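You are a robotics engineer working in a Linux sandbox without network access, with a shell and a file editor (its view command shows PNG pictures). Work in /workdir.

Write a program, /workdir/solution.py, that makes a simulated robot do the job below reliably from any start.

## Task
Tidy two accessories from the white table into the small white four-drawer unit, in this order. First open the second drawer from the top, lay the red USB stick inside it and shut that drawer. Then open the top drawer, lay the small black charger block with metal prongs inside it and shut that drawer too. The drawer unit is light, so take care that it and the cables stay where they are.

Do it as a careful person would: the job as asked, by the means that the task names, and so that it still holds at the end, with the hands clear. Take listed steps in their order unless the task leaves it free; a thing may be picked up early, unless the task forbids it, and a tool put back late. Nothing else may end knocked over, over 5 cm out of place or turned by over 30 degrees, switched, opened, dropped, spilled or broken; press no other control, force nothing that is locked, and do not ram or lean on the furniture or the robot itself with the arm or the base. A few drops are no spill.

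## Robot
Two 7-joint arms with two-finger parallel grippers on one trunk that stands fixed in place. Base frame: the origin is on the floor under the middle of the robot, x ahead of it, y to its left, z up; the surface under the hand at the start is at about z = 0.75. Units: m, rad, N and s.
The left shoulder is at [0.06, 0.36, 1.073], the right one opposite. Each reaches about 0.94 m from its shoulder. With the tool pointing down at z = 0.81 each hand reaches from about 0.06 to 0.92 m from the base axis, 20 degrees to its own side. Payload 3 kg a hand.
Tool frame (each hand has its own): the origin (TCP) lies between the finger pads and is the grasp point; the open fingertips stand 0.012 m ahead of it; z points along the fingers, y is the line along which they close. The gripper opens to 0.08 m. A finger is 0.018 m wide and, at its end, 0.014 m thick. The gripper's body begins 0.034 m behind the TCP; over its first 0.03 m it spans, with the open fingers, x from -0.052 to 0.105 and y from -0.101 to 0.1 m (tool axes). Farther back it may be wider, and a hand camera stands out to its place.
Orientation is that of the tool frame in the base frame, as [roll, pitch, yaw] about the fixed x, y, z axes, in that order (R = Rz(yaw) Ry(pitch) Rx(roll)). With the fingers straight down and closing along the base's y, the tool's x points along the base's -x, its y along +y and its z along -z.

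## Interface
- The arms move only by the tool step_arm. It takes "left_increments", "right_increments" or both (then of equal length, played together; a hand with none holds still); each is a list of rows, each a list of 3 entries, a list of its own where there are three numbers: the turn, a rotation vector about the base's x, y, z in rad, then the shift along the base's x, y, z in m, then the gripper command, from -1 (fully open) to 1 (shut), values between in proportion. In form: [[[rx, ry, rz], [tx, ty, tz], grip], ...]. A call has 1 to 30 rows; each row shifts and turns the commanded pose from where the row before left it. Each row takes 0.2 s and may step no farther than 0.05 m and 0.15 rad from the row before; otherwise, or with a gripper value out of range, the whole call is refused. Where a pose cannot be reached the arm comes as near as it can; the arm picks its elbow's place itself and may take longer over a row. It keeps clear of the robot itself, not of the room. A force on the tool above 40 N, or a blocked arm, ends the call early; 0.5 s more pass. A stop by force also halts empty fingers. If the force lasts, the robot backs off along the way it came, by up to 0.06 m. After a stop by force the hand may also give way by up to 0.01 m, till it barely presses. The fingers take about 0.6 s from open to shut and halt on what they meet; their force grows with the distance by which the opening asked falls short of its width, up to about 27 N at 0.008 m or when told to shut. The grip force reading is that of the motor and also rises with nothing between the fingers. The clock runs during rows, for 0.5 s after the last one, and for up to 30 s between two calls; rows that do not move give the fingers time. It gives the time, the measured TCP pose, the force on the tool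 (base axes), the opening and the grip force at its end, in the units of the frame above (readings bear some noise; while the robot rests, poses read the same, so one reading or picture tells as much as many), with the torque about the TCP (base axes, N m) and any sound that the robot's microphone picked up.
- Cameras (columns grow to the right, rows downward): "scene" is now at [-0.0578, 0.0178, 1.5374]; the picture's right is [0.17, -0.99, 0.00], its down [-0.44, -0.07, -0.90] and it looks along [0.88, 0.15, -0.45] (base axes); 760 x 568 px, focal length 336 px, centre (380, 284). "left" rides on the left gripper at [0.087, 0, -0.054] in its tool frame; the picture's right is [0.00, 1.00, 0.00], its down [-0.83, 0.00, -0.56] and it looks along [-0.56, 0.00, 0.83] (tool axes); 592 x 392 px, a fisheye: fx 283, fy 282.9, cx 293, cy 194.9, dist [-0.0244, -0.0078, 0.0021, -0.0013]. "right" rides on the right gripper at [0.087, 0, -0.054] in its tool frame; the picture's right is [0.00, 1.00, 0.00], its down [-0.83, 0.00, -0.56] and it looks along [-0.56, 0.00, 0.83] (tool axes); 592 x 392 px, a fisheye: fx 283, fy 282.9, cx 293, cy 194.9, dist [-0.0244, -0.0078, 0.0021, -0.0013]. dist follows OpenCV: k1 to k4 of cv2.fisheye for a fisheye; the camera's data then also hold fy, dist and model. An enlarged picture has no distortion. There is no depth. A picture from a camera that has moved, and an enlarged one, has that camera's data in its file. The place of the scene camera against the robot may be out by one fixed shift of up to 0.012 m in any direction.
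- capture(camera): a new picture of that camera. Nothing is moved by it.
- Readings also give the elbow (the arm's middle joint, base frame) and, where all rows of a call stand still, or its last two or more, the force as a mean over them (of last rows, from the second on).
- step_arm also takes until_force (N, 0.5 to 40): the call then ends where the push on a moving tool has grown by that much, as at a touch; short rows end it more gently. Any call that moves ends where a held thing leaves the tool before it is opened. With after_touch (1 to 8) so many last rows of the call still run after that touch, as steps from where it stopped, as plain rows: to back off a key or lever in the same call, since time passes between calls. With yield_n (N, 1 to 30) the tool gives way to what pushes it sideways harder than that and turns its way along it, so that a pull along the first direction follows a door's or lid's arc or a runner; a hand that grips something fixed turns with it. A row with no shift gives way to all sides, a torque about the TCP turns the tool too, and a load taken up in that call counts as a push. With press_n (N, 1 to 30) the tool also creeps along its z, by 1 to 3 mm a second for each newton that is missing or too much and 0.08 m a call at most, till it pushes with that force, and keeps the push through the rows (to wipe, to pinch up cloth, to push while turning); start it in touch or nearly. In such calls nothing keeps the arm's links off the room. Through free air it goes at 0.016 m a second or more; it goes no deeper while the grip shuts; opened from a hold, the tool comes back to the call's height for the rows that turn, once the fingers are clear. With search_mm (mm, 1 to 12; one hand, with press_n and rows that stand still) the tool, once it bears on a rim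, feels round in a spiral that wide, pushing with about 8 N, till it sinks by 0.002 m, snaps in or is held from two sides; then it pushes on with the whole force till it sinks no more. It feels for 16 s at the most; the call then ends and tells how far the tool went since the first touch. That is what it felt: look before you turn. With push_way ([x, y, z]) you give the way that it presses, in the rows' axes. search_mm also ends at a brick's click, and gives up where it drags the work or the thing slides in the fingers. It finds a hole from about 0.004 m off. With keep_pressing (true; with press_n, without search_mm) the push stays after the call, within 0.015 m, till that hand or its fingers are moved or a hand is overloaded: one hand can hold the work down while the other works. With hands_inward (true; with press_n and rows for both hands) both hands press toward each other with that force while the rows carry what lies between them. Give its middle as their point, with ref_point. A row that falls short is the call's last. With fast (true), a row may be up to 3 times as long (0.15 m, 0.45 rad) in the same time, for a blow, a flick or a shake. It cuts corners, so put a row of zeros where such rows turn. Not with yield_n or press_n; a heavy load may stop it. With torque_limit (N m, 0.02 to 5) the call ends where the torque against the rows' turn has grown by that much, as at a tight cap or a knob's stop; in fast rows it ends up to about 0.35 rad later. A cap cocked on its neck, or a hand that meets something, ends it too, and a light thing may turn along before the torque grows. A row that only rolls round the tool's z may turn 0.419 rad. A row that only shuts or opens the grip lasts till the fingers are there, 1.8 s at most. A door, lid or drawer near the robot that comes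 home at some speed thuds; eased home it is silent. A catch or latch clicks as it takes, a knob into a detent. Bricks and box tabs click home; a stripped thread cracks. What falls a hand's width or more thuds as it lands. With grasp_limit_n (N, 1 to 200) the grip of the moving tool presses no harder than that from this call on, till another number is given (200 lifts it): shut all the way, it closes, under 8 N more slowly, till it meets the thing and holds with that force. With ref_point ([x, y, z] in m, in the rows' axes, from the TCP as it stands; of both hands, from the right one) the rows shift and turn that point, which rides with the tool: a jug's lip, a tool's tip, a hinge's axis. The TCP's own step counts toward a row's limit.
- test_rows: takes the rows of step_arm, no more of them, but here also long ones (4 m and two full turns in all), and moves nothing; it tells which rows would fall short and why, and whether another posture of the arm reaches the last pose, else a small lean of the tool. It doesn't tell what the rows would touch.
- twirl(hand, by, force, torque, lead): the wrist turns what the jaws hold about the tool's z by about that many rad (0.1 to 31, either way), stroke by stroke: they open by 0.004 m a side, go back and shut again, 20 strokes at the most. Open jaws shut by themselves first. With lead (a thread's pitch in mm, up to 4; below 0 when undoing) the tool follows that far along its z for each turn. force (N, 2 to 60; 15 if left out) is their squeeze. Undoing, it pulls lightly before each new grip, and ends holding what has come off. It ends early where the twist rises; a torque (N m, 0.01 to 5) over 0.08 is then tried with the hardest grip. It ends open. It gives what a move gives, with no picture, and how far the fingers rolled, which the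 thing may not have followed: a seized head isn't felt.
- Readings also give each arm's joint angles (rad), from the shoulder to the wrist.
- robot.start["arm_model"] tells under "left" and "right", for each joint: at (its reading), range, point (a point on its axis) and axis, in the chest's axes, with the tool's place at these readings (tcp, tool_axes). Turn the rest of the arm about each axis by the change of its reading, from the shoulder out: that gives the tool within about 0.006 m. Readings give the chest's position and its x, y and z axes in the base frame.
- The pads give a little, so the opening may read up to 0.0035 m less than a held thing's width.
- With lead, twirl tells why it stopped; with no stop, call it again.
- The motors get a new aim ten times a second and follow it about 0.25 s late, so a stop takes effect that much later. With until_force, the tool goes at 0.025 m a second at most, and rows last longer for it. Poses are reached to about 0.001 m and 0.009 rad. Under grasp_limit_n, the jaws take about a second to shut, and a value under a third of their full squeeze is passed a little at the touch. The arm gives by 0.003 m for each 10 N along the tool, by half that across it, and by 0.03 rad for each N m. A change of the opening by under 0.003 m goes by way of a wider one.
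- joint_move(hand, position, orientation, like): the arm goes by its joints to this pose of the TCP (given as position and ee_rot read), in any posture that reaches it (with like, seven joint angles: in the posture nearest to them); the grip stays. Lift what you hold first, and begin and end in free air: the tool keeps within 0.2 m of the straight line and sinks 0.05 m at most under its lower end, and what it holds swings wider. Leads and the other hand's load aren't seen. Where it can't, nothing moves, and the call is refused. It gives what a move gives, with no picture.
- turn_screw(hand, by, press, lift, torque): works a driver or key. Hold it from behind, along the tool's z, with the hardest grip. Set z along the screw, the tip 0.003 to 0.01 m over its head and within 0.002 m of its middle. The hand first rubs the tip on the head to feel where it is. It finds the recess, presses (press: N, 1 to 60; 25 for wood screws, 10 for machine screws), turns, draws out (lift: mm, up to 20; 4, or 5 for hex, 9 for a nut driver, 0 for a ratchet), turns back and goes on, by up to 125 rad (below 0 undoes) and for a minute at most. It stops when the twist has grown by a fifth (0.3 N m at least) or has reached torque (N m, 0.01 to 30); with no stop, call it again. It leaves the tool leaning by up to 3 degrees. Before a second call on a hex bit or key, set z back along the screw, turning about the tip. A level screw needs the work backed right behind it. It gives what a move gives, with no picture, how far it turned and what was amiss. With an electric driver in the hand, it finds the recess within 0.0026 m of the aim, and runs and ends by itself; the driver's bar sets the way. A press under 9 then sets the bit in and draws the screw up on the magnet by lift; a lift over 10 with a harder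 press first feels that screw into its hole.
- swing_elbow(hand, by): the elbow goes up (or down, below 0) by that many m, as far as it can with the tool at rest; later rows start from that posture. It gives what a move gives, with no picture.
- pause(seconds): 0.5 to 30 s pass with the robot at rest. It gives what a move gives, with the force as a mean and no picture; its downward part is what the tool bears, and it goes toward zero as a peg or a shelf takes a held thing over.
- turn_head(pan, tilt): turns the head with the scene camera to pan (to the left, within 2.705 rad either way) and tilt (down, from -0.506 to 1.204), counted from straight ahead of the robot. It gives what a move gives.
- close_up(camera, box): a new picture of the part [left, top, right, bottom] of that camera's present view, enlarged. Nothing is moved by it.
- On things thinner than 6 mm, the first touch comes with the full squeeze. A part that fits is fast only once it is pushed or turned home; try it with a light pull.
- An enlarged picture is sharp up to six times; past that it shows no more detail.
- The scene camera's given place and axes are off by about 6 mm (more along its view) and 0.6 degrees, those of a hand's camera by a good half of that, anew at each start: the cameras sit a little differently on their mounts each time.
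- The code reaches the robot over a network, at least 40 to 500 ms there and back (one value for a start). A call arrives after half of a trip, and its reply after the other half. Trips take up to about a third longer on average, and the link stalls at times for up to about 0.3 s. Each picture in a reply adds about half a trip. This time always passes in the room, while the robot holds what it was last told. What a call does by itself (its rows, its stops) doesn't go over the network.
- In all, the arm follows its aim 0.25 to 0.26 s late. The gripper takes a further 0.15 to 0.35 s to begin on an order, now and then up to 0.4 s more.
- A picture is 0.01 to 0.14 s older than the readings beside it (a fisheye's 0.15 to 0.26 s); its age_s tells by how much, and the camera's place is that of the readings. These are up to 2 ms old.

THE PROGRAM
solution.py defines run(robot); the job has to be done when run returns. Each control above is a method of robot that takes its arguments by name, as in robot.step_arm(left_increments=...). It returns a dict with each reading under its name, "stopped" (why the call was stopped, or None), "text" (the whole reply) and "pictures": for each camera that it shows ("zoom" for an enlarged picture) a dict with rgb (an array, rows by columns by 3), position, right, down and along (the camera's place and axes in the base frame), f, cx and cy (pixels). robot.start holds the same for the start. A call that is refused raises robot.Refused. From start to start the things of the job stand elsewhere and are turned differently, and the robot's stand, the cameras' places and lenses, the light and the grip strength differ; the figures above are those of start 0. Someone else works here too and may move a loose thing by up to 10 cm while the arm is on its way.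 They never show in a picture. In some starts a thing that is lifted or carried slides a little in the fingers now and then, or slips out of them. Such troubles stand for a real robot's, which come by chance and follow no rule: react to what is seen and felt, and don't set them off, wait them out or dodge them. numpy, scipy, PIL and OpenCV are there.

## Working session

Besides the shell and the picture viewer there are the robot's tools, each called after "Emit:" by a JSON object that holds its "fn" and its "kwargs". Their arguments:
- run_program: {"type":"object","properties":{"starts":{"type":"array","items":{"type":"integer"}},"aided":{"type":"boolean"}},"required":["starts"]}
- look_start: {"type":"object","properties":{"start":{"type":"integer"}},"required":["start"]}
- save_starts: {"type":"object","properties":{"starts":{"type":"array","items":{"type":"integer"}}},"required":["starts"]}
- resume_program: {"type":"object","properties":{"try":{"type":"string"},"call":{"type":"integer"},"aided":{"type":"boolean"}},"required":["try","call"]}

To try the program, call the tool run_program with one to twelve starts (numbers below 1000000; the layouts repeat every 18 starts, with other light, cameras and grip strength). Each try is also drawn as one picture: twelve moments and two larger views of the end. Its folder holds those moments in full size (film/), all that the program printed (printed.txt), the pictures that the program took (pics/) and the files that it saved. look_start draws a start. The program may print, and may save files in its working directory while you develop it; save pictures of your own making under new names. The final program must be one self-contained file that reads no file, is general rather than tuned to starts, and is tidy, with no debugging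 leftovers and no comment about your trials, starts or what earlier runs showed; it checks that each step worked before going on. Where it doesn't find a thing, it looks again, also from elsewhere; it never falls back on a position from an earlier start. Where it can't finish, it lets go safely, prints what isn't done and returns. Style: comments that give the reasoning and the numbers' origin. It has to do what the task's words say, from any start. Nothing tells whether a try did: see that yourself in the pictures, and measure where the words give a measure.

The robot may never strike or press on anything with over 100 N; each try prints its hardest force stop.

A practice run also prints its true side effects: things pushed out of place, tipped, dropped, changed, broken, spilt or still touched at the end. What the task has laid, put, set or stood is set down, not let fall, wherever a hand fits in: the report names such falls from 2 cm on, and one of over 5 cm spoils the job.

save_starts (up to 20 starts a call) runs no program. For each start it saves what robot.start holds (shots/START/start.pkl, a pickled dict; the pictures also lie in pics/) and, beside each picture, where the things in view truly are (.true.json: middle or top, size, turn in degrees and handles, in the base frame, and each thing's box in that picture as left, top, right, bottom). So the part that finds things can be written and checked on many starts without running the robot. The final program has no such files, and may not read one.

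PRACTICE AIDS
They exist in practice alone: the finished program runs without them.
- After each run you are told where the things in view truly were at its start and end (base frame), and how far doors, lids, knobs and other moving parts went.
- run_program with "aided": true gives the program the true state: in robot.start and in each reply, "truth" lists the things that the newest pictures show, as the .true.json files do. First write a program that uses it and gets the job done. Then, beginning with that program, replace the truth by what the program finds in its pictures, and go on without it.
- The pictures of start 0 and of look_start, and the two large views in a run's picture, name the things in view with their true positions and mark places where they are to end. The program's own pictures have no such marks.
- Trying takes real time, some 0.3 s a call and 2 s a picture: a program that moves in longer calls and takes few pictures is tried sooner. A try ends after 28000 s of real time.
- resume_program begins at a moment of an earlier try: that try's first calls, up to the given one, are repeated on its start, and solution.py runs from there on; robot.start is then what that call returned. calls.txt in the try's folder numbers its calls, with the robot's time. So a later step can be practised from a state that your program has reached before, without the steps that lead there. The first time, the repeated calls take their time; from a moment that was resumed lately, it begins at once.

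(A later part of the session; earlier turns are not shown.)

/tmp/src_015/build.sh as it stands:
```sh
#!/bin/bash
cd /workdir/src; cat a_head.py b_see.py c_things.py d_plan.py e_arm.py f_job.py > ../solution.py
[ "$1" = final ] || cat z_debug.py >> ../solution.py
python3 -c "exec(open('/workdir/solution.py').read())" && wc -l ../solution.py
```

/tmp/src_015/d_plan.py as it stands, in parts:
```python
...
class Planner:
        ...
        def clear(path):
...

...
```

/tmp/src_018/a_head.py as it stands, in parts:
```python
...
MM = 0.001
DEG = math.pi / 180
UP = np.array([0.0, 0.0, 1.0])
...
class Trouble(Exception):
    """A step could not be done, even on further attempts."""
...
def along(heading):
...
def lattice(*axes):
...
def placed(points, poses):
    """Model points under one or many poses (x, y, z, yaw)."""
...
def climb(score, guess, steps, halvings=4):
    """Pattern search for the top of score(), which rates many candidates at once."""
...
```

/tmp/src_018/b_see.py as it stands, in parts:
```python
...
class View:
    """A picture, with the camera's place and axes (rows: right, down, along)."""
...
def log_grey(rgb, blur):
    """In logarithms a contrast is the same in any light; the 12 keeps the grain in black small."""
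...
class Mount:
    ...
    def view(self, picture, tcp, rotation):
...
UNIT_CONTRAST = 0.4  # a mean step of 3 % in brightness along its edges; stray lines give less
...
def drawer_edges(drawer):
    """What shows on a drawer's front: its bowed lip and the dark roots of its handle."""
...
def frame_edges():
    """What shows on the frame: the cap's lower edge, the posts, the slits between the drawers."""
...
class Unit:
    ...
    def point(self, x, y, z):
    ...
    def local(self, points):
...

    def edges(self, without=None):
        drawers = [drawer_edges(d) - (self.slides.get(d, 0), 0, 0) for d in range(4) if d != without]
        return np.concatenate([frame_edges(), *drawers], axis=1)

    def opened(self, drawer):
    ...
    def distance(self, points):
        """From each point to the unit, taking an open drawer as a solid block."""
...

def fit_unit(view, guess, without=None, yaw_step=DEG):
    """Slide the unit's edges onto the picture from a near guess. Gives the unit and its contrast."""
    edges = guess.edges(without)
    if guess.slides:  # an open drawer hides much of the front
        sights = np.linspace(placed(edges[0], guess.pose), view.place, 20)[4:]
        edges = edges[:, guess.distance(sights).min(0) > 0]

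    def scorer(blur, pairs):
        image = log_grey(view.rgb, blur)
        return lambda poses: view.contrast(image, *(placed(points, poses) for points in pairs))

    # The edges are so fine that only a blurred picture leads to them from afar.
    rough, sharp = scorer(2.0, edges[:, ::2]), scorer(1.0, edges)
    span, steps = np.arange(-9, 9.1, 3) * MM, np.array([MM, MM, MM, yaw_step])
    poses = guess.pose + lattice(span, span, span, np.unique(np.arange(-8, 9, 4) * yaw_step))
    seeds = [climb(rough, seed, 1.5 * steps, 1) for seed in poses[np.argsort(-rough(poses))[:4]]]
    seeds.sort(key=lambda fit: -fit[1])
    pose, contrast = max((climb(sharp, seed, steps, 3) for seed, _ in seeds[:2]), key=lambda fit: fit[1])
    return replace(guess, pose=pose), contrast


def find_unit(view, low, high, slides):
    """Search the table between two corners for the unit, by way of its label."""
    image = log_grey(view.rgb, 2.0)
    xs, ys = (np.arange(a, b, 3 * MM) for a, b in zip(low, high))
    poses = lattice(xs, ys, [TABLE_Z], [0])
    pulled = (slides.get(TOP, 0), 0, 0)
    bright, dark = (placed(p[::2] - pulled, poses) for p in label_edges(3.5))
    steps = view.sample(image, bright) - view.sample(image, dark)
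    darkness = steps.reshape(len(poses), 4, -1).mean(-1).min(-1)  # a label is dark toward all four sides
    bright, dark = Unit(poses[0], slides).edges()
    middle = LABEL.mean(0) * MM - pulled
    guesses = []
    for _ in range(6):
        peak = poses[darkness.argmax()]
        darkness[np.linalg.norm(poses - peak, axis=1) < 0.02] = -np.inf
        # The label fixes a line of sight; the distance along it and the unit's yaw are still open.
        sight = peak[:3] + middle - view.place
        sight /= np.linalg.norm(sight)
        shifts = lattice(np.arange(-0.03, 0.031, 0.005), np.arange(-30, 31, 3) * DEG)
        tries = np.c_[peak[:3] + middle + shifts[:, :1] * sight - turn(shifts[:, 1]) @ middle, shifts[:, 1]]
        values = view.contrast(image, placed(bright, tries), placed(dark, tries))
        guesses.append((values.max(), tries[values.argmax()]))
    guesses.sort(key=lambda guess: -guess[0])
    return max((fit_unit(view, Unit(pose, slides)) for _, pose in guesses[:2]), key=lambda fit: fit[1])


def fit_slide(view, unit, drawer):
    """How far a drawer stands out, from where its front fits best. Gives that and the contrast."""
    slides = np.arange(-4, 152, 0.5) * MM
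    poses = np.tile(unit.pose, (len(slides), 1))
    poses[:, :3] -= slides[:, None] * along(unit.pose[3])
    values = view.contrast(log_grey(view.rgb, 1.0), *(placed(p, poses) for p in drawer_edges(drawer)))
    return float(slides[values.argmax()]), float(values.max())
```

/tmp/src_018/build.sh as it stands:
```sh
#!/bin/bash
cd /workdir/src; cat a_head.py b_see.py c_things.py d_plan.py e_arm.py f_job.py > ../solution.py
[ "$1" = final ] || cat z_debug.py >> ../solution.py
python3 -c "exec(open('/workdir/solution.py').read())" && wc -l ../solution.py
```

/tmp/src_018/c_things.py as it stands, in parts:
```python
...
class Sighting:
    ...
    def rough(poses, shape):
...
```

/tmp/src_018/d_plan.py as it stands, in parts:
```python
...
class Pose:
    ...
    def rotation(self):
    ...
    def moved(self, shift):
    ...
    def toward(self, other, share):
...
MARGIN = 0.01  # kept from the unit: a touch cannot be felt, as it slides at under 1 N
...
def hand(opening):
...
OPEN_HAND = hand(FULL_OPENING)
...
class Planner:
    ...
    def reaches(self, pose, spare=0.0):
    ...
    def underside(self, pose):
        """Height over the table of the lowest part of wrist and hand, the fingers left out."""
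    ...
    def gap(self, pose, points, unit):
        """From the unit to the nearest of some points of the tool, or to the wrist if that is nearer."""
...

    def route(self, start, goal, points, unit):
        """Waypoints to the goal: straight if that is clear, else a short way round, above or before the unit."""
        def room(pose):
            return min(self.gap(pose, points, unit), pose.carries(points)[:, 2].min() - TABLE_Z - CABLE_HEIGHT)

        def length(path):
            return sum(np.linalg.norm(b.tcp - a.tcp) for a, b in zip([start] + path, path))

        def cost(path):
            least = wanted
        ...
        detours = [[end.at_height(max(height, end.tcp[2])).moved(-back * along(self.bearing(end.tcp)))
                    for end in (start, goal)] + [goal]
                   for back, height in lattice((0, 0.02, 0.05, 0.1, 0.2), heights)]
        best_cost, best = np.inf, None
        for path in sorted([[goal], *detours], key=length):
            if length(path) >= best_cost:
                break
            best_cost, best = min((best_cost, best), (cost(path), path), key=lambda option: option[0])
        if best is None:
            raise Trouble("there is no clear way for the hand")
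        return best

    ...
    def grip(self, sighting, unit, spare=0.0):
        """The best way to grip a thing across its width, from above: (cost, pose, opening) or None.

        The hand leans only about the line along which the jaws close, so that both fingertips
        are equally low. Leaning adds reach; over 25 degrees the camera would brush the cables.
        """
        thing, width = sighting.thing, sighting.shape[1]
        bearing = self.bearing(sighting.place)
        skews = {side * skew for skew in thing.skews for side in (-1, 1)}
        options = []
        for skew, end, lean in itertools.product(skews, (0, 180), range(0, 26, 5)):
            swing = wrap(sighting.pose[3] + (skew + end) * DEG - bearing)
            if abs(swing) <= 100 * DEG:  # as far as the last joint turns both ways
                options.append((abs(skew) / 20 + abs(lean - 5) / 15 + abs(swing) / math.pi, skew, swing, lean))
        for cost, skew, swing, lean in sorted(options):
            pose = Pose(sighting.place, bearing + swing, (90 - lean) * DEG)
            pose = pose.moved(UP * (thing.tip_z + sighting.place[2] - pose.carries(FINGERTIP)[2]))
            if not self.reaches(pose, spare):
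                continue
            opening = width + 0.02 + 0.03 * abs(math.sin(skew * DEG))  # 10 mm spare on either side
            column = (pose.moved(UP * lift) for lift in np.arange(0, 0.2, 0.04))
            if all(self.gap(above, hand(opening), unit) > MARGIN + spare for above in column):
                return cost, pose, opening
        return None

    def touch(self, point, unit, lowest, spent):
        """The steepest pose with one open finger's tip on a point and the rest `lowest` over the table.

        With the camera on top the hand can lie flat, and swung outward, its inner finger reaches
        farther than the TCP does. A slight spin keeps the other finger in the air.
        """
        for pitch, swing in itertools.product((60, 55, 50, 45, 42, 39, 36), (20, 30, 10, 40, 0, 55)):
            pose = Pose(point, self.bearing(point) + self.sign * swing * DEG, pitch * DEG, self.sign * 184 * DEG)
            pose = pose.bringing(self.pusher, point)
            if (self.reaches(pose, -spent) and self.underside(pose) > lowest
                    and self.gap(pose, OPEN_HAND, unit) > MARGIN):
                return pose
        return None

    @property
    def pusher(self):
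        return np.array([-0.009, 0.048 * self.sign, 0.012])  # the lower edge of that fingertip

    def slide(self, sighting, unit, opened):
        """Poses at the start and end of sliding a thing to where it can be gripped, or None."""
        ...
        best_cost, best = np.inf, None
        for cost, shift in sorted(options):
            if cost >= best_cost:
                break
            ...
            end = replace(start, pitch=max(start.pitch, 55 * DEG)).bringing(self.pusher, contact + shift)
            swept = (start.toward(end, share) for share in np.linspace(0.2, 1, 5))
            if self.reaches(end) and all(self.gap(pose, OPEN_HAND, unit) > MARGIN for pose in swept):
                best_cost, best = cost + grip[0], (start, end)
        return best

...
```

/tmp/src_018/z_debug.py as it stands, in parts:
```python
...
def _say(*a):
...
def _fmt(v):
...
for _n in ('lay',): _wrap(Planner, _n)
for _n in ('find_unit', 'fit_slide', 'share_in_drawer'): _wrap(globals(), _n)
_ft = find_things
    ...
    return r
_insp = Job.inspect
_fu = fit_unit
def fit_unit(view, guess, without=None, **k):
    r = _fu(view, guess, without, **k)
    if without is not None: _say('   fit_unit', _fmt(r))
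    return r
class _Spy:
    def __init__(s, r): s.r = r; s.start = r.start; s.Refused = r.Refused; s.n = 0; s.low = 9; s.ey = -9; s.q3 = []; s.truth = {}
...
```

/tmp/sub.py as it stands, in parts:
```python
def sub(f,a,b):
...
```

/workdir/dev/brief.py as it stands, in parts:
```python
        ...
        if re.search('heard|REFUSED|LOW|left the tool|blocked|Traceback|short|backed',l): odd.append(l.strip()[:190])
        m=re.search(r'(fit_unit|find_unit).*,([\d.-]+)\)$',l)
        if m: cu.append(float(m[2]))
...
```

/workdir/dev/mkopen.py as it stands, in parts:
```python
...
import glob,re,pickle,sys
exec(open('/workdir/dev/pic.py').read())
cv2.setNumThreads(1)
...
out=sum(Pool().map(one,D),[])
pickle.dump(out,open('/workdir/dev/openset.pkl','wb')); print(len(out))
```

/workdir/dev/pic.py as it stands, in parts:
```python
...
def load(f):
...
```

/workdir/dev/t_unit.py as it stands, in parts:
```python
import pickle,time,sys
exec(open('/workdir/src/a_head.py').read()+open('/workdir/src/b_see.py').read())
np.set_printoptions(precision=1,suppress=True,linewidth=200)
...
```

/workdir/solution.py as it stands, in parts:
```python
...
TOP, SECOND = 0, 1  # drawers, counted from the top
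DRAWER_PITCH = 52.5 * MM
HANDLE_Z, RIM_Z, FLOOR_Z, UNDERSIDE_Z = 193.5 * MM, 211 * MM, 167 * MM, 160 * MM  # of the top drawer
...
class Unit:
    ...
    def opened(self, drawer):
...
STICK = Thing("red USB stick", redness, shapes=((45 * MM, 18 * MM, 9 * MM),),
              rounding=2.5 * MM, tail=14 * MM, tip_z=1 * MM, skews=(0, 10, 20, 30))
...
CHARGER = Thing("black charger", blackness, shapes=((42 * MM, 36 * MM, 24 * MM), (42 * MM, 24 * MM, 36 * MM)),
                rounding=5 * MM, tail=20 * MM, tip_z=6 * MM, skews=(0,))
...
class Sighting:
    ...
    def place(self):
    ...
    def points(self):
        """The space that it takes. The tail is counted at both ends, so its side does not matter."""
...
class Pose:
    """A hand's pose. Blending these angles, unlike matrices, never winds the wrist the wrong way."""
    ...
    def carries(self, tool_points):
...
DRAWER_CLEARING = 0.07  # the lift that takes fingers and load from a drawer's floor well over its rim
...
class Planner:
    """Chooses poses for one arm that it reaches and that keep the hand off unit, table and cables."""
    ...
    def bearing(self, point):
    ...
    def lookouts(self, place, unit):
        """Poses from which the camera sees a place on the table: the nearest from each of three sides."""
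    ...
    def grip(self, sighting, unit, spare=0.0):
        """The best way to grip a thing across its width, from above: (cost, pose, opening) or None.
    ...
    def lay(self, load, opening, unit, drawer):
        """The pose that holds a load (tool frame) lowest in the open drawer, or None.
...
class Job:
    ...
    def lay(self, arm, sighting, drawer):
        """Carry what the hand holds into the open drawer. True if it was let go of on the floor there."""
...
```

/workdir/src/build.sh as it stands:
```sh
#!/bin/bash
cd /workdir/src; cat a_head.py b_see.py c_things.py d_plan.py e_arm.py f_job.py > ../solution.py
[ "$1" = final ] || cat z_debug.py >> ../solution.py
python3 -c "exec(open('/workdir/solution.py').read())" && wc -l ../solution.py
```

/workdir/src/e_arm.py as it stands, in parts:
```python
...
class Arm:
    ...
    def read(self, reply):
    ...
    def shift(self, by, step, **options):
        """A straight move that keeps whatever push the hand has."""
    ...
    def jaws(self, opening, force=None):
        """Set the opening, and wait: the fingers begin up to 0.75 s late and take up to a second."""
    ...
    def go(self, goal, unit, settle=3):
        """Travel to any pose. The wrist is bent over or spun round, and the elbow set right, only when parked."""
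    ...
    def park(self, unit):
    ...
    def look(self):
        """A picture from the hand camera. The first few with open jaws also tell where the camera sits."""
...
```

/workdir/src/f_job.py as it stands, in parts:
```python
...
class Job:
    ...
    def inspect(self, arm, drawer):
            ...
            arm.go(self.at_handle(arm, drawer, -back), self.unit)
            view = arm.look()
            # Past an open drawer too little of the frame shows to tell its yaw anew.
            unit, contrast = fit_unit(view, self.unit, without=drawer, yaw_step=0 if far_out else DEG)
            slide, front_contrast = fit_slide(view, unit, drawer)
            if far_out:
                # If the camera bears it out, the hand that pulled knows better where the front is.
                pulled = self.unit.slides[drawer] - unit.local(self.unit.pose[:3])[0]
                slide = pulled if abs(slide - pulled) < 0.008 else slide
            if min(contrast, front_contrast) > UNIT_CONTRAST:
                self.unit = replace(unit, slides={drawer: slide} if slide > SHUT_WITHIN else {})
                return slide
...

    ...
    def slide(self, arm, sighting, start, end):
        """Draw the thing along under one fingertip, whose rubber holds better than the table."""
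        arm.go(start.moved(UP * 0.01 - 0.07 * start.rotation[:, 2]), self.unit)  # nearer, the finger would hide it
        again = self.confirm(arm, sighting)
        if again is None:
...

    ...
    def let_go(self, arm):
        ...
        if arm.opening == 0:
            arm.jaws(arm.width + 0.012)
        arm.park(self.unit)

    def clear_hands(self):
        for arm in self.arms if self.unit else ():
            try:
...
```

```bash
cd /workdir; cat > /tmp/e2.py <<'EOF'
exec(open('/tmp/sub.py').read())
sub('b_see.py', '''    def edges(self, without=None):
        drawers = [drawer_edges(d) - (self.slides.get(d, 0), 0, 0) for d in range(4) if d != without]
        return np.concatenate([frame_edges(), *drawers], axis=1)
''', '''    def edges(self, view, without=None):
        """All its point pairs but those of one drawer, and those that an open drawer hides from the view."""
        fronts = {d: drawer_edges(d) - (self.slides.get(d, 0), 0, 0) for d in range(4) if d != without}
        edges = np.concatenate([frame_edges(), *fronts.values()], axis=1)
        sights = np.linspace(placed(edges[0], self.pose), view.place, 20)[4:]
        return edges[:, self.distance(sights).min(0) > 0]
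''')
sub('b_see.py', '''def fit_unit(view, guess, without=None, yaw_step=DEG):
    """Slide the unit's edges onto the picture from a near guess. Gives the unit and its contrast."""
    edges = guess.edges(without)
    if guess.slides:  # an open drawer hides much of the front
        sights = np.linspace(placed(edges[0], guess.pose), view.place, 20)[4:]
        edges = edges[:, guess.distance(sights).min(0) > 0]
''', '''def fit_unit(view, guess, without=None):
    """Slide the unit's edges onto the picture from a near guess. Gives the unit and its contrast."""
    edges = guess.edges(view, without)
''')
sub('b_see.py', '''np.array([MM, MM, MM, yaw_step])
    poses = guess.pose + lattice(span, span, span, np.unique(np.arange(-8, 9, 4) * yaw_step))
    seeds = [climb(rough, seed, 1.5 * steps, 1) for seed in poses[np.argsort(-rough(poses))[:4]]]
    seeds.sort(key=lambda fit: -fit[1])
    pose, contrast = max((climb(sharp, seed, steps, 3) for seed, _ in seeds[:2]), key=lambda fit: fit[1])
''', '''np.array([MM, MM, MM, DEG])
    poses = guess.pose + lattice(span, span, span, np.arange(-8, 9, 4) * DEG)
    leads = [climb(rough, seed, 1.5 * steps, 1) for seed in poses[np.argsort(-rough(poses))[:4]]]
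    seeds = [guess.pose] + [pose for pose, _ in sorted(leads, key=lambda fit: -fit[1])[:2]]
    pose, contrast = max((climb(sharp, seed, steps, 3) for seed in seeds), key=lambda fit: fit[1])
''')
sub('b_see.py', '''    bright, dark = Unit(poses[0], slides).edges()
''', '')
sub('b_see.py', '''        values = view.contrast(image, placed(bright, tries), placed(dark, tries))
''', '''        values = view.contrast(image, *(placed(points, tries) for points in Unit(peak, slides).edges(view)))
''')
s=open('/workdir/src/b_see.py').read()
a=s.index('def fit_slide(')
s=s[:a]+'''def fit_drawer(view, guess, drawer):
    """Fit the unit, and then slide one drawer's front onto the picture. Gives the unit and its contrast.

    The first fit presumes nothing about that drawer. But past an open one little else shows,
    so then a second fit takes in its front as well, where it was left.
    """
    image = log_grey(view.rgb, 1.0)
    slides = np.arange(-4, 152, 0.5) * MM
    fits = []
    for without in (drawer, None) if guess.slides else (drawer,):
        pose = fit_unit(view, guess, without)[0].pose
        poses = pose - slides[:, None] * np.r_[along(pose[3]), 0]
        front = view.contrast(image, *(placed(points, poses) for points in drawer_edges(drawer)))
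        unit = Unit(pose, {drawer: float(slides[front.argmax()])})
        fits.append((unit, view.contrast(image, *(placed(points, pose) for points in unit.edges(view))), front.max()))
    unit, whole, front = max(fits, key=lambda fit: fit[1])
    return unit, min(whole, front)
'''
open('/workdir/src/b_see.py','w').write(s)
sub('f_job.py', '''            view = arm.look()
            # Past an open drawer too little of the frame shows to tell its yaw anew.
            unit, contrast = fit_unit(view, self.unit, without=drawer, yaw_step=0 if far_out else DEG)
            slide, front_contrast = fit_slide(view, unit, drawer)
            if far_out:
                # If the camera bears it out, the hand that pulled knows better where the front is.
                pulled = self.unit.slides[drawer] - unit.local(self.unit.pose[:3])[0]
                slide = pulled if abs(slide - pulled) < 0.008 else slide
            if min(contrast, front_contrast) > UNIT_CONTRAST:
''', '''            unit, contrast = fit_drawer(arm.look(), self.unit, drawer)
            slide = unit.slides[drawer]
            if far_out:
                # If the camera bears it out, the hand that pulled knows better where the front is.
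                pulled = -unit.local(self.unit.point(-self.unit.slides[drawer], 0, 0))[0]
                slide = pulled if abs(slide - pulled) < 0.012 else slide
            if contrast > UNIT_CONTRAST:
''')
sub('z_debug.py', "('find_unit', 'fit_slide', 'share_in_drawer')", "('find_unit', 'fit_drawer', 'share_in_drawer')")
sub('z_debug.py', '''_insp = Job.inspect
_fu = fit_unit
def fit_unit(view, guess, without=None, **k):
    r = _fu(view, guess, without, **k)
    if without is not None: _say('   fit_unit', _fmt(r))
    return r
''', '')
EOF
python3 /tmp/e2.py; sed -i 's/(fit_unit|find_unit)/(fit_drawer|find_unit)/' dev/brief.py
cat > dev/t_open.py <<'EOF'
import pickle,time,sys
from multiprocessing import Pool
exec(open('/workdir/dev/pic.py').read())
cv2.setNumThreads(1)
D=pickle.load(open('/workdir/dev/openset.pkl','rb'))
C={'right':0,'off15':0.015,'off40':0.04}
def one(i):
    d,f,w,U,s=D[i]; v=View.__new__(View); v.__dict__=w; rng=np.random.default_rng(i); r={}
    for k,c in C.items():
        if c and i%3: continue
        g=Unit(U+rng.normal(0,1,4)*(2*MM,2*MM,MM,0.7*DEG),{d:s+c+rng.normal(0.001,0.001)})
        t=time.time(); u,con=fit_drawer(v,g,d); sl=u.slides[d]
        e=u.point(-sl,0,0)-Unit(U).point(-s,0,0)
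        r[k]=np.r_[(u.pose-U)/(MM,MM,MM,DEG),e[:2]/MM,con,time.time()-t]
    return d,f[14:-4].replace('/pics',''),r
R=Pool().map(one,[i for i in range(len(D)) if '020_start3/16' not in D[i][1].replace('/pics','')])
np.set_printoptions(precision=1)
for d in (0,1):
  for k in C:
    S=[r for r in R if r[0]==d and k in r[2]]; E=np.array([r[2][k] for r in S])
    print(d,k,len(S),'mean',E.mean(0)[:6],'sd',E.std(0)[:6],'con',np.round(np.sort(E[:,6])[:4],2).tolist(),round(np.median(E[:,6]),2),'t',E[:,7].mean().round(2))
    for r,e in zip(S,E):
        if (np.abs(e)[:6]>(6,5,4,2.5,7,6)).any(): print('     ',r[1],e)
EOF
time python3 dev/t_open.py
```

```text
0 right 110 mean [ 1.   0.4 -0.1  0.1  0.5  0.1] sd [1.1 1.8 0.7 0.6 1.2 2. ] con [0.96, 0.96, 0.97, 0.98] 1.24 t 1.21
      016_start64/134_left [-0.5  1.8 -1.  -2.  -4.8  6.7  1.2  1. ]
0 off15 38 mean [ 1.5  0.3 -0.3  0.4 -0.7 -0.6] sd [2.1 2.4 0.9 1.4 3.5 3.4] con [0.32, 0.57, 0.74, 0.8] 1.11 t 1.24
      015_start20/134_left [  2.4   0.9  -2.1  -1.6 -12.    5.1   0.9   1. ]
      016_start64/164_left [-1.2  1.4 -0.7 -2.1 -4.   6.6  1.3  1.3]
      017_start14/259_left [-1.3 -2.1  0.9  1.5 10.5 -5.4  0.8  1.1]
      020_start0/212_right [ 11.  -11.    0.3  -3.2  -1.4  -2.5   0.3   1.4]
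      020_start21/155_right [  4.7   0.4  -0.5   5.2  -5.2 -13.3   0.6   1. ]
      020_start3/185_left [ 1.6 -0.8 -2.5 -0.3 -7.1  1.7  0.8  1.3]
0 off40 38 mean [-0.3  0.5  0.2 -0.   0.6  0.6] sd [3.  1.3 2.  1.5 5.5 3.6] con [0.23, 0.4, 0.47, 0.48] 1.05 t 0.9
      015_start20/134_left [  1.7   0.5  -2.   -0.3 -10.2   1.2   0.9   0.9]
      016_start58/134_left [-0.6 -0.1  0.9  1.2 10.  -2.9  0.8  0.9]
      016_start65/131_right [-0.3  1.   0.4 -2.2  3.   6.2  1.   0.9]
      017_start14/259_left [-2.5 -2.   1.6  1.7 19.2 -5.5  0.8  0.9]
      017_start2/182_left [ 0.4  0.  -0.1 -2.7 -2.2  6.7  1.   0.9]
      017_start9/197_right [-5.   2.1  4.  -1.4 -0.1  5.2  0.6  0.6]
      020_start0/195_right [-13.9   1.2  -6.4  -5.4   4.5  12.6   0.2   1.2]
      020_start21/272_right [-1.1  1.1  2.9 -0.4 19.1  2.   0.4  0.7]
      020_start9/167_right [-6.5  0.2  5.6 -1.6  1.   3.9  0.5  0.8]
1 right 99 mean [ 0.7  0.3 -0.2 -0.2 -1.3  0.7] sd [0.8 1.2 0.8 0.6 2.7 1.4] con [0.7, 0.81, 0.82, 0.9] 1.19 t 1.38
      015_start20/062_left [-0.4  1.9 -1.6  0.9 -8.  -0.5  0.9  1.5]
      015_start20/098_left [-0.4  2.  -1.3  0.6 -8.5  0.5  1.   1.3]
      016_start64/060_left [ 0.2 -0.3 -0.9 -0.6 -7.7  1.4  0.9  1.2]
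      020_start3/035_right [ -0.3   0.1  -0.5  -0.2 -10.5   0.7   0.7   1.2]
      020_start3/066_right [ -0.3  -0.6  -1.1   0.  -12.   -0.7   0.8   1.1]
1 off15 32 mean [ 0.6  0.1 -0.1  0.1 -2.  -0. ] sd [0.9 1.1 0.9 0.6 3.3 1.5] con [0.75, 0.79, 0.82, 0.88] 1.13 t 1.31
      015_start28/122_left [ -0.2  -1.3  -2.1   0.5 -10.2  -2.6   0.9   2.5]
      015_start33/061_left [ 0.2 -0.6 -1.1 -0.2 -7.  -0.2  1.   1.2]
      020_start3/066_right [ -0.3  -0.6  -1.   -0.1 -11.5  -0.4   0.8   1.3]
1 off40 32 mean [-0.5  0.3 -0.4 -0.1 -3.7  0.5] sd [1.8 1.1 1.2 1.4 4.3 3.4] con [0.53, 0.77, 0.77, 0.8] 1.05 t 0.81
      014_start25/093_right [-1.6  0.4 -1.  -0.9 -9.7  2.7  0.8  0.8]
      014_start34/062_left [ 0.6 -1.6 -1.7  0.8 -9.9 -3.6  0.9  0.9]
      015_start28/122_left [ -5.4  -1.   -3.5   1.5 -15.4  -5.    0.8   2.1]
      015_start33/061_left [-0.5 -0.6 -1.3 -0.  -7.2 -0.5  1.1  0.9]
      017_start14/162_left [-4.   0.6 -0.1 -5.1  0.9 12.6  0.8  0.5]
      017_start2/062_left [-0.8  0.2 -0.7 -2.9 -3.   7.3  1.2  0.6]
      017_start5/103_left [ -4.5   1.3  -2.8   1.4 -13.5  -2.5   1.    0.7]
      020_start3/066_right [ -1.9  -0.5  -1.6  -1.1 -13.6   2.5   0.5   0.7]
real	3m38.485s
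user	5m58.157s
sys	0m17.256s
```

```bash
cd /workdir; cat > /tmp/e3.py <<'EOF'
exec(open('/tmp/sub.py').read())
sub('f_job.py', '''                # If the camera bears it out, the hand that pulled knows better where the front is.
''', '''                # The camera tells this only to some 12 mm; within that, the hand that pulled knows better.
''')
sub('f_job.py', 'abs(slide - pulled) < 0.012', 'abs(slide - pulled) < 0.015')
sub('d_plan.py', '''        if best is None:
            raise Trouble("there is no clear way for the hand")
''', '''        if best is None or room(goal) < MARGIN / 2:
            raise Trouble("there is no clear way for the hand")
''')
sub('d_plan.py', '''            if (self.reaches(pose, -spent) and self.underside(pose) > lowest
                    and self.gap(pose, OPEN_HAND, unit) > MARGIN):
                return pose
        return None
''', '''            if (self.reaches(pose, -spent) and self.underside(pose) > lowest
                    and self.clear([pose, pose.moved(UP * 0.03), self.hover(pose)], OPEN_HAND, unit)):
                return pose
        return None

    @staticmethod
    def hover(touch):
        """Where to take a last look before a touch; any nearer, the finger would hide the thing."""
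        return touch.moved(UP * 0.01 - 0.07 * touch.rotation[:, 2])
''')
sub('d_plan.py', '''    def route(self, start, goal, points, unit):
''', '''    def clear(self, poses, points, unit, margin=MARGIN):
        return all(self.gap(pose, points, unit) > margin for pose in poses)

    def route(self, start, goal, points, unit):
''')
sub('d_plan.py', '''            if all(self.gap(above, hand(opening), unit) > MARGIN + spare for above in column):
''', '''            if self.clear(column, hand(opening), unit, MARGIN + spare):
''')
sub('d_plan.py', '''            swept = (start.toward(end, share) for share in np.linspace(0.2, 1, 5))
            if self.reaches(end) and all(self.gap(pose, OPEN_HAND, unit) > MARGIN for pose in swept):
''', '''            swept = [start.toward(end, share) for share in np.linspace(0.2, 1, 5)] + [end.moved(UP * 0.03)]
            if self.reaches(end) and self.clear(swept, OPEN_HAND, unit):
''')
sub('f_job.py', '''        arm.go(start.moved(UP * 0.01 - 0.07 * start.rotation[:, 2]), self.unit)  # nearer, the finger would hide it
''', '''        arm.go(arm.plan.hover(start), self.unit)
''')
sub('f_job.py', '''            arm.jaws(arm.width + 0.012)
        arm.park(self.unit)
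''', '''            arm.jaws(arm.width + 0.012)
        if arm.level:
            arm.shift(-0.025 * along(arm.pose.heading), 0.01)  # off the handle, if it is still there
        arm.park(self.unit)
''')
EOF
python3 /tmp/e3.py; src/build.sh; cat dev/t_plan.py | head -60; cat dev/t_route.py | head -70
```

```text
1348 ../solution.py
import pickle,time,sys
exec(''.join(open(f'/workdir/src/{n}.py').read() for n in('a_head','b_see','c_things','d_plan')))
sys.path.insert(0,'/workdir/dev'); from data import sheet
np.set_printoptions(precision=3,suppress=True,linewidth=200)
V=pickle.load(open('/workdir/dev/views2.pkl','rb')); out=[]
P=lambda p: 'None' if p is None else f"{p.tcp} {np.round(p.angles/DEG)}"
for s,tag,vs,T,t,R in sorted(V,key=lambda v:v[1]):
    if tag in('charger','stick'):
        th=STICK if tag=='stick' else CHARGER; c=np.array(T['usb stick' if th is STICK else 'plug charger']['centre'][:2]); t0=time.time()
        H=T['second mini drawer']['handles'][0]; unit=Unit(np.array([H[0],H[1],.75,0])); d=SECOND if th is STICK else TOP
        f=find_things(View(*vs[0],(t,R)),th,c-.15,c+.15,.75)[0]; pl=Planner(-1 if th is STICK else 1)
        g=pl.grip(f,unit.opened(d)); m=f"{s} {tag} {f.pose[:2]} {f.pose[3]/DEG:.0f}"
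        ft=FreeTable(f); im=np.dstack([np.clip(ft.room*4000,0,255)]*3).astype(np.uint8); im[ft.room==0]=(0,0,160)
        if g is None:
            sl=pl.slide(f,unit,unit.opened(d)); m+=f" slide {P(sl[0])}"
            sh=sl[1].carries(pl.pusher)-sl[0].carries(pl.pusher); f=replace(f,pose=f.pose+(*sh,0)); g=pl.grip(f,unit.opened(d)); m+=f" by {sh[:2]}"
            q=((f.place[:2]-ft.corner)*1000).astype(int); cv2.line(im,(220,220),(int(q[1]),int(q[0])),(255,0,0),3)
        out.append(im[::-1,::-1])
        load=(replace(f,pose=np.r_[f.place,g[1].heading]).points()-g[1].tcp)@g[1].rotation
        l=pl.lay(load,f.shape[1]+.012,unit.opened(d),d)
        m+=f" grip {np.round(g[1].angles[:2]/DEG)} lay "+('None' if l is None else f"{unit.local(l.tcp)} {np.round(l.angles[:2]/DEG)} fall {(l.carries(load.mean(0))[2]-f.shape[2]/2-.75-FLOOR_Z+d*DRAWER_PITCH)*1000:.0f}")
        print(m,f'{time.time()-t0:.1f}s')
sheet(out,8,0.5)
import time
exec(open('/workdir/solution.py').read())
for hx,hy in ((0.88,-0.056),(0.88,-0.006),(0.83,0.044),(0.88,0.094),(0.83,0.144)):
  for dy in (0.131,0.137):
    u=Unit(np.array([hx-0.003,hy,0.75,0]),{0:0.137}); p=Planner(1)
    s=Sighting(CHARGER,np.array([hx-0.08,hy+dy,0.75,90*DEG]),CHARGER.shapes[0],1,None)
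    for lean in (5,10):
        P=Pose(s.place+UP*0.018,-90*DEG,(90-lean)*DEG); print('   wrist gap',lean,[round((u.distance(p.housing(P.moved(UP*z))).min()-WRIST_RADIUS)*1000) for z in (0,.04,.08)],end='')
    g=p.grip(s,u.opened(0))
    if g is None: print(hx,hy,dy,'none'); continue
    _,pose,op=g
    load=(s.points()-pose.tcp)@pose.rotation
    l=p.lay(load,0.048,u,0)
    r=p.route(pose.moved(UP*0.03),l.moved(UP*DRAWER_CLEARING),np.vstack([hand(0.036),load]),u)
    lo=p.lookouts(s.place,u)
    print('\n',hx,hy,dy,_fmt(pose),_fmt(r[:2]),'| look',_fmt(lo[0]),len(lo))
```

```bash
cd /workdir; cat > dev/t_all.py <<'EOF'
# plan-level walk through put_in for things moved by up to 10 cm
import time,sys,glob,json,collections
from multiprocessing import Pool
exec(open('/workdir/solution.py').read())
cv2.setNumThreads(1)
class FreeTable:
    def __init__(s,x): pass
    def room_at(s,p): return np.full(len(p),0.1)
LAY=[]
for s in range(18):
    T=json.load(open(glob.glob(f'/workdir/shots/{s}/pics/*scene*.true.json')[0])); T=T if isinstance(T,list) else T.get('things',T)
    T={t['name']:t for t in T}
    if 'usb stick' in T: LAY.append((s,np.array(T['second mini drawer']['handles'][0][:2]),np.array(T['usb stick']['centre'][:2]),T['usb stick']['yaw']))
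def one(i):
    rng=np.random.default_rng(i); s,h,st,yaw=LAY[i%len(LAY)]
    thing,d=(STICK,SECOND) if i//len(LAY)%2 else (CHARGER,TOP)
    p=st if thing is STICK else h+(-0.08,0.135); yaw=(yaw if thing is STICK else 90)*DEG
    moved=i>=2*len(LAY)
    if moved: p=p+rng.uniform(0.04,0.1)*along(rng.uniform(0,7))[:2]; yaw+=rng.uniform(-.4,.4)
    u=Unit(np.r_[h[0]-0.002,h[1],.75,rng.normal(0,0.01)])
    if u.distance(np.r_[p,.76])<0.025 or p[1]>h[1]+0.18: return i,thing.name,'skip',p
    if moved and rng.random()<0.5: u=u.opened(d)
    S=Sighting(thing,np.r_[p,.75,yaw],thing.shapes[0],1,None); log=['open'] if u.slides else []
    try:
        for k in range(8):
            sg=1 if S.place[1]>0 else -1; pl=Planner(sg); park=Pose(np.array([0.7,0.36*sg,1.11]),0,90*DEG)
            lo=pl.lookouts(S.place,u)
            if not lo:
                if u.slides: u=replace(u,slides={}); log.append('blind-shut'); continue
                return i,thing.name,' '.join(log+['NOLOOK']),p
            pl.route(park,lo[0],OPEN_HAND,u)
            g=pl.grip(S,u.opened(d))
            if g is None:
                w=pl.slide(S,u,u.opened(d))
                if w:
                    pl.route(replace(park,spin=w[0].spin),pl.hover(w[0]),OPEN_HAND,u)
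                    pl.route(w[1].moved(UP*0.03),replace(park,spin=w[0].spin),OPEN_HAND,u)
                    sh=w[1].carries(pl.pusher)-w[0].carries(pl.pusher); S=replace(S,pose=S.pose+(*sh,0)); log.append('slide')
                elif u.slides: u=replace(u,slides={}); log.append('shut')
                else: return i,thing.name,' '.join(log+['NOWAY']),(p,np.linalg.norm(p-pl.shoulder[:2]).round(3),u.distance(np.r_[p,.76]).round(3))
            elif not u.slides: u=u.opened(d); log.append('OPEN')
            else:
                _,pose,op=g
                pl.route(lo[0],pose.moved(UP*(S.shape[2]+0.035)),OPEN_HAND,u)
                load=(replace(S,pose=np.r_[S.place,pose.heading]).points()-pose.tcp)@pose.rotation
                l=pl.lay(load,S.shape[1]+0.012,u,d)
                if l is None: return i,thing.name,' '.join(log+['NOLAY']),p
                pl.route(pose.moved(UP*0.03),l.moved(UP*DRAWER_CLEARING),np.vstack([hand(S.shape[1]),load]),u)
                cur=l.moved(UP*DRAWER_CLEARING)
                middle=u.point(-u.slides[d]/2,0,FLOOR_Z-d*DRAWER_PITCH)
                for height,swing in ((0.11,0),(0.15,-30),(0.15,30)):
                    heading=pl.bearing(middle)+swing*DEG
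                    P=Pose(middle+UP*height-0.03*along(heading),heading,72*DEG)
                    while not pl.reaches(P): P=P.moved(-0.01*along(pl.bearing(middle)))
                    pl.route(cur,P,OPEN_HAND,u); cur=P
                return i,thing.name,' '.join(log+['ok']),p
    except Trouble as t:
        import traceback
        return i,thing.name,' '.join(log+['TROUBLE@%d'%traceback.extract_tb(t.__traceback__)[0].lineno]),(p,h)
    return i,thing.name,' '.join(log+['LOOP']),p
t=time.time(); R=Pool().map(one,range(len(LAY)*int(sys.argv[1])),1)
print(len(LAY),time.time()-t)
print(collections.Counter((r[1][-7:],r[2]) for r in R[:2*len(LAY)]))
for k,v in sorted(collections.Counter((r[1][-7:],r[2]) for r in R[2*len(LAY):]).items()): print(k,v)
for r in R:
    if r[2][-2:] not in('ok','ip'): print(r)
EOF
ls shots; ls shots/0/pics; timeout 560 python3 dev/t_all.py 14
```

```text
0
1
10
11
12
13
14
15
16
17
2
3
4
5
6
7
8
9
000_left.json
000_left.png
000_left.true.json
000_right.json
000_right.png
000_right.true.json
000_scene.json
000_scene.png
000_scene.true.json
18 459.1275579929352
Counter({('charger', 'OPEN ok'): 18, ('B stick', 'slide OPEN ok'): 13, ('B stick', 'OPEN ok'): 5})
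('B stick', 'NOWAY') 18
('B stick', 'OPEN ok') 20
('B stick', 'open ok') 21
('B stick', 'open shut NOWAY') 12
('B stick', 'open shut slide OPEN ok') 1
('B stick', 'open slide ok') 16
('B stick', 'skip') 2
('B stick', 'slide OPEN ok') 18
('charger', 'OPEN ok') 13
('charger', 'open ok') 9
('charger', 'open shut slide OPEN ok') 3
('charger', 'open slide ok') 21
('charger', 'skip') 28
('charger', 'slide OPEN ok') 34
(55, 'red USB stick', 'open shut NOWAY', (array([ 0.975, -0.16 ]), np.float64(0.937), np.float64(0.077)))
(56, 'red USB stick', 'NOWAY', (array([ 1.037, -0.247]), np.float64(0.983), np.float64(0.215)))
(58, 'red USB stick', 'NOWAY', (array([ 1.008, -0.278]), np.float64(0.952), np.float64(0.242)))
(60, 'red USB stick', 'NOWAY', (array([ 1.017, -0.282]), np.float64(0.961), np.float64(0.196)))
(62, 'red USB stick', 'NOWAY', (array([ 0.998, -0.325]), np.float64(0.939), np.float64(0.191)))
(63, 'red USB stick', 'open shut NOWAY', (array([ 0.968, -0.123]), np.float64(0.939), np.float64(0.039)))
(68, 'red USB stick', 'NOWAY', (array([ 1.015, -0.236]), np.float64(0.963), np.float64(0.302)))
(91, 'red USB stick', 'NOWAY', (array([ 0.944, -0.138]), np.float64(0.911), np.float64(0.054)))
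(92, 'red USB stick', 'open shut NOWAY', (array([ 1.02 , -0.218]), np.float64(0.97), np.float64(0.182)))
(98, 'red USB stick', 'open shut NOWAY', (array([ 1.052, -0.29 ]), np.float64(0.994), np.float64(0.157)))
(105, 'red USB stick', 'open shut NOWAY', (array([ 1.011, -0.242]), np.float64(0.958), np.float64(0.258)))
(106, 'red USB stick', 'NOWAY', (array([ 1.037, -0.275]), np.float64(0.981), np.float64(0.347)))
(126, 'red USB stick', 'open shut NOWAY', (array([ 0.939, -0.196]), np.float64(0.895), np.float64(0.063)))
(130, 'red USB stick', 'NOWAY', (array([ 1.007, -0.236]), np.float64(0.955), np.float64(0.202)))
(141, 'red USB stick', 'NOWAY', (array([ 1.013, -0.236]), np.float64(0.962), np.float64(0.251)))
(163, 'red USB stick', 'open shut NOWAY', (array([ 0.974, -0.126]), np.float64(0.943), np.float64(0.043)))
(166, 'red USB stick', 'NOWAY', (array([ 0.981, -0.194]), np.float64(0.936), np.float64(0.159)))
(168, 'red USB stick', 'NOWAY', (array([ 1.013, -0.278]), np.float64(0.957), np.float64(0.193)))
(170, 'red USB stick', 'open shut NOWAY', (array([ 1.039, -0.223]), np.float64(0.989), np.float64(0.093)))
(172, 'red USB stick', 'open shut NOWAY', (array([ 0.988, -0.226]), np.float64(0.938), np.float64(0.191)))
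(176, 'red USB stick', 'NOWAY', (array([ 0.998, -0.132]), np.float64(0.966), np.float64(0.2)))
(178, 'red USB stick', 'open shut NOWAY', (array([ 1.023, -0.276]), np.float64(0.967), np.float64(0.342)))
(179, 'red USB stick', 'NOWAY', (array([ 0.987, -0.154]), np.float64(0.949), np.float64(0.07)))
(204, 'red USB stick', 'open shut NOWAY', (array([ 1.019, -0.334]), np.float64(0.959), np.float64(0.251)))
(215, 'red USB stick', 'NOWAY', (array([ 0.986, -0.152]), np.float64(0.949), np.float64(0.069)))
(235, 'red USB stick', 'NOWAY', (array([ 0.949, -0.11 ]), np.float64(0.923), np.float64(0.027)))
(238, 'red USB stick', 'NOWAY', (array([ 1.012, -0.291]), np.float64(0.954), np.float64(0.259)))
(240, 'red USB stick', 'NOWAY', (array([ 1.038, -0.285]), np.float64(0.981), np.float64(0.2)))
(242, 'red USB stick', 'open shut NOWAY', (array([ 1.004, -0.267]), np.float64(0.949), np.float64(0.132)))
(249, 'red USB stick', 'NOWAY', (array([ 1.029, -0.235]), np.float64(0.977), np.float64(0.251)))
```

```bash
cd /workdir; for d in runs/01[2-6]_*; do if grep -qE "(pick|lay) = False" $d/debug.txt 2>/dev/null; then echo "== $d"; grep -B7 -E "(pick|lay) = False" $d/debug.txt | cut -c1-170; fi; done | head -150
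```

```text
== runs/014_start25
   fit_unit (U[880.6  -6.2 749.5] 0.6 {0: 140.0},0.745)
   fit_slide = (0.141,1.447)
> locate (charger)
   see = S[800.  131.8] 96deg w36 c0.42
   locate = (left,S[800.  131.8] 96deg w36 c0.42)
> pick (left,S[800.  131.8] 96deg w36 c0.42,P[800 132 768][-84  85   0],0.056)
   see = S[799.6 130.1] 83deg w36 c0.56
   pick = False
== runs/014_start28
   pick = True
> lay (right,S[ 847.3 -223.3] 51deg w18 c0.72,1)
   lay = P[758  34 881][30 85  0]
      TRUE usb [0.85, -0.219, 0.92] 51.0 0
   [58] r [ 847.3 -222.6  930.1] w17.7 F[-0.2, 0.4, -0.5] [] t145.8  
      TRUE usb [0.841, -0.191, 0.754] 49.0 0
   [59] r [ 813.2 -122.8  938.9] w0.0 F[0.4, 2.0, 0.2] [] t147.8  heard: thud|stopped in row 7 (right hand): the held thing left the tool; the commanded pose is now the m
   lay = False
--
   locate = (left,S[750.  181.9] 86deg w36 c0.49)
> pick (left,S[750.  181.9] 86deg w36 c0.49,P[750 182 768][-94  85   0],0.056)
   see = S[750.6 180.5] 90deg w36 c0.55
   [131] l [750.6 181.6 768.9] w56.3 F[1.2, 0.1, 0.4] ['until_force'] t312.2  
   [132] l [750.6 181.6 768.9] w36.3 F[0.5, 0.3, -0.5] ['grasp_limit_n'] t315.1  
      TRUE plug [0.742, 0.17, 0.762] -80.0 0
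   [133] l [750.2 181.6 798.3] w11.6 F[-0.7, 0.2, 0.5] [] t317.8  stopped in row 6 (left hand): the held thing left the tool; the commanded pose is now the measured o
   pick = False
== runs/015_start28
   pick = True
> lay (right,S[ 846.  -223.8] 52deg w18 c0.70,1)
   lay = P[757  34 881][30 85  0]
      TRUE usb [0.85, -0.219, 0.92] 52.0 0
   [59] r [ 846.5 -223.4  929.7] w17.3 F[1.0, 0.5, -0.3] [] t147.0  
      TRUE usb [0.801, -0.077, 0.754] 42.0 0
   [60] r [771.6  -6.8 946.4] w0.7 F[-0.9, 0.8, 0.8] [] t150.2  heard: thud|stopped in row 13 (right hand): the held thing left the tool; the commanded pose is now the me
   lay = False
== runs/015_start34
      TRUE plug [0.747, 0.27, 0.792] -89.0 1
   [116] l [746.9 277.9 799.3] w35.5 F[-0.3, -0.2, -1.0] [] t279.9  
   pick = True
> lay (left,S[750.9 278.3] 91deg w36 c0.63,0)
   lay = P[770 140 938][-17  85   0]
      TRUE plug [0.685, 0.278, 0.762] -150.0 0
   [117] l [630.  292.8 881.8] w4.9 F[0.0, -0.9, 1.5] [] t282.9  stopped in row 10 (left hand): the held thing left the tool; the commanded pose is now the measured one
   lay = False
== runs/015_start35
   fit_unit (U[877.8  -6.8 750.5] -0.1 {1: np.float64(138.9)},1.162)
   fit_slide = (0.139,1.225)
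> locate (stick)
   see = S[ 879.5 -284.1] 69deg w18 c0.64
   locate = (right,S[ 879.5 -284.1] 69deg w18 c0.64)
> pick (right,S[ 879.5 -284.1] 69deg w18 c0.64,P[ 879 -284  763][59 75  0],0.043)
   see = None
   pick = False
--
   pick = True
> lay (right,S[ 879.7 -284. ] 69deg w18 c0.64,1)
   lay = P[810 -22 887][ 5 70  0]
      TRUE usb [0.875, -0.29, 0.776] -111.0 43
   [60] r [ 879.7 -278.6  914.4] w17.5 F[0.3, -0.3, -0.2] [] t163.5  heard: thud
      TRUE usb [0.88, -0.278, 0.754] -111.0 0
   [61] r [ 875.8 -260.2  919.9] w0.0 F[0.3, 1.9, 1.2] [] t164.7  stopped in row 3 (right hand): the held thing left the tool; the commanded pose is now the measured one
   lay = False
== runs/015_start43
   [56] r [ 876.  -281.9  794.7] w17.5 F[-0.6, -0.1, -0.2] [] t138.2  
   pick = True
> lay (right,S[ 876.  -283.4] 19deg w18 c0.81,1)
   lay = P[813 -16 883][25 80  0]
      TRUE usb [0.879, -0.282, 0.768] 19.0 1
      TRUE mini [0.999, -0.007, 0.864] -90.0 0
   [57] r [ 874.4 -283.   914.4] w12.3 F[0.2, 0.0, -0.1] [] t140.9  heard: thud
   lay = False
```

```bash
cd /workdir; src/build.sh; cat src/z_drop.py >> solution.py
```

```text
1348 ../solution.py
```

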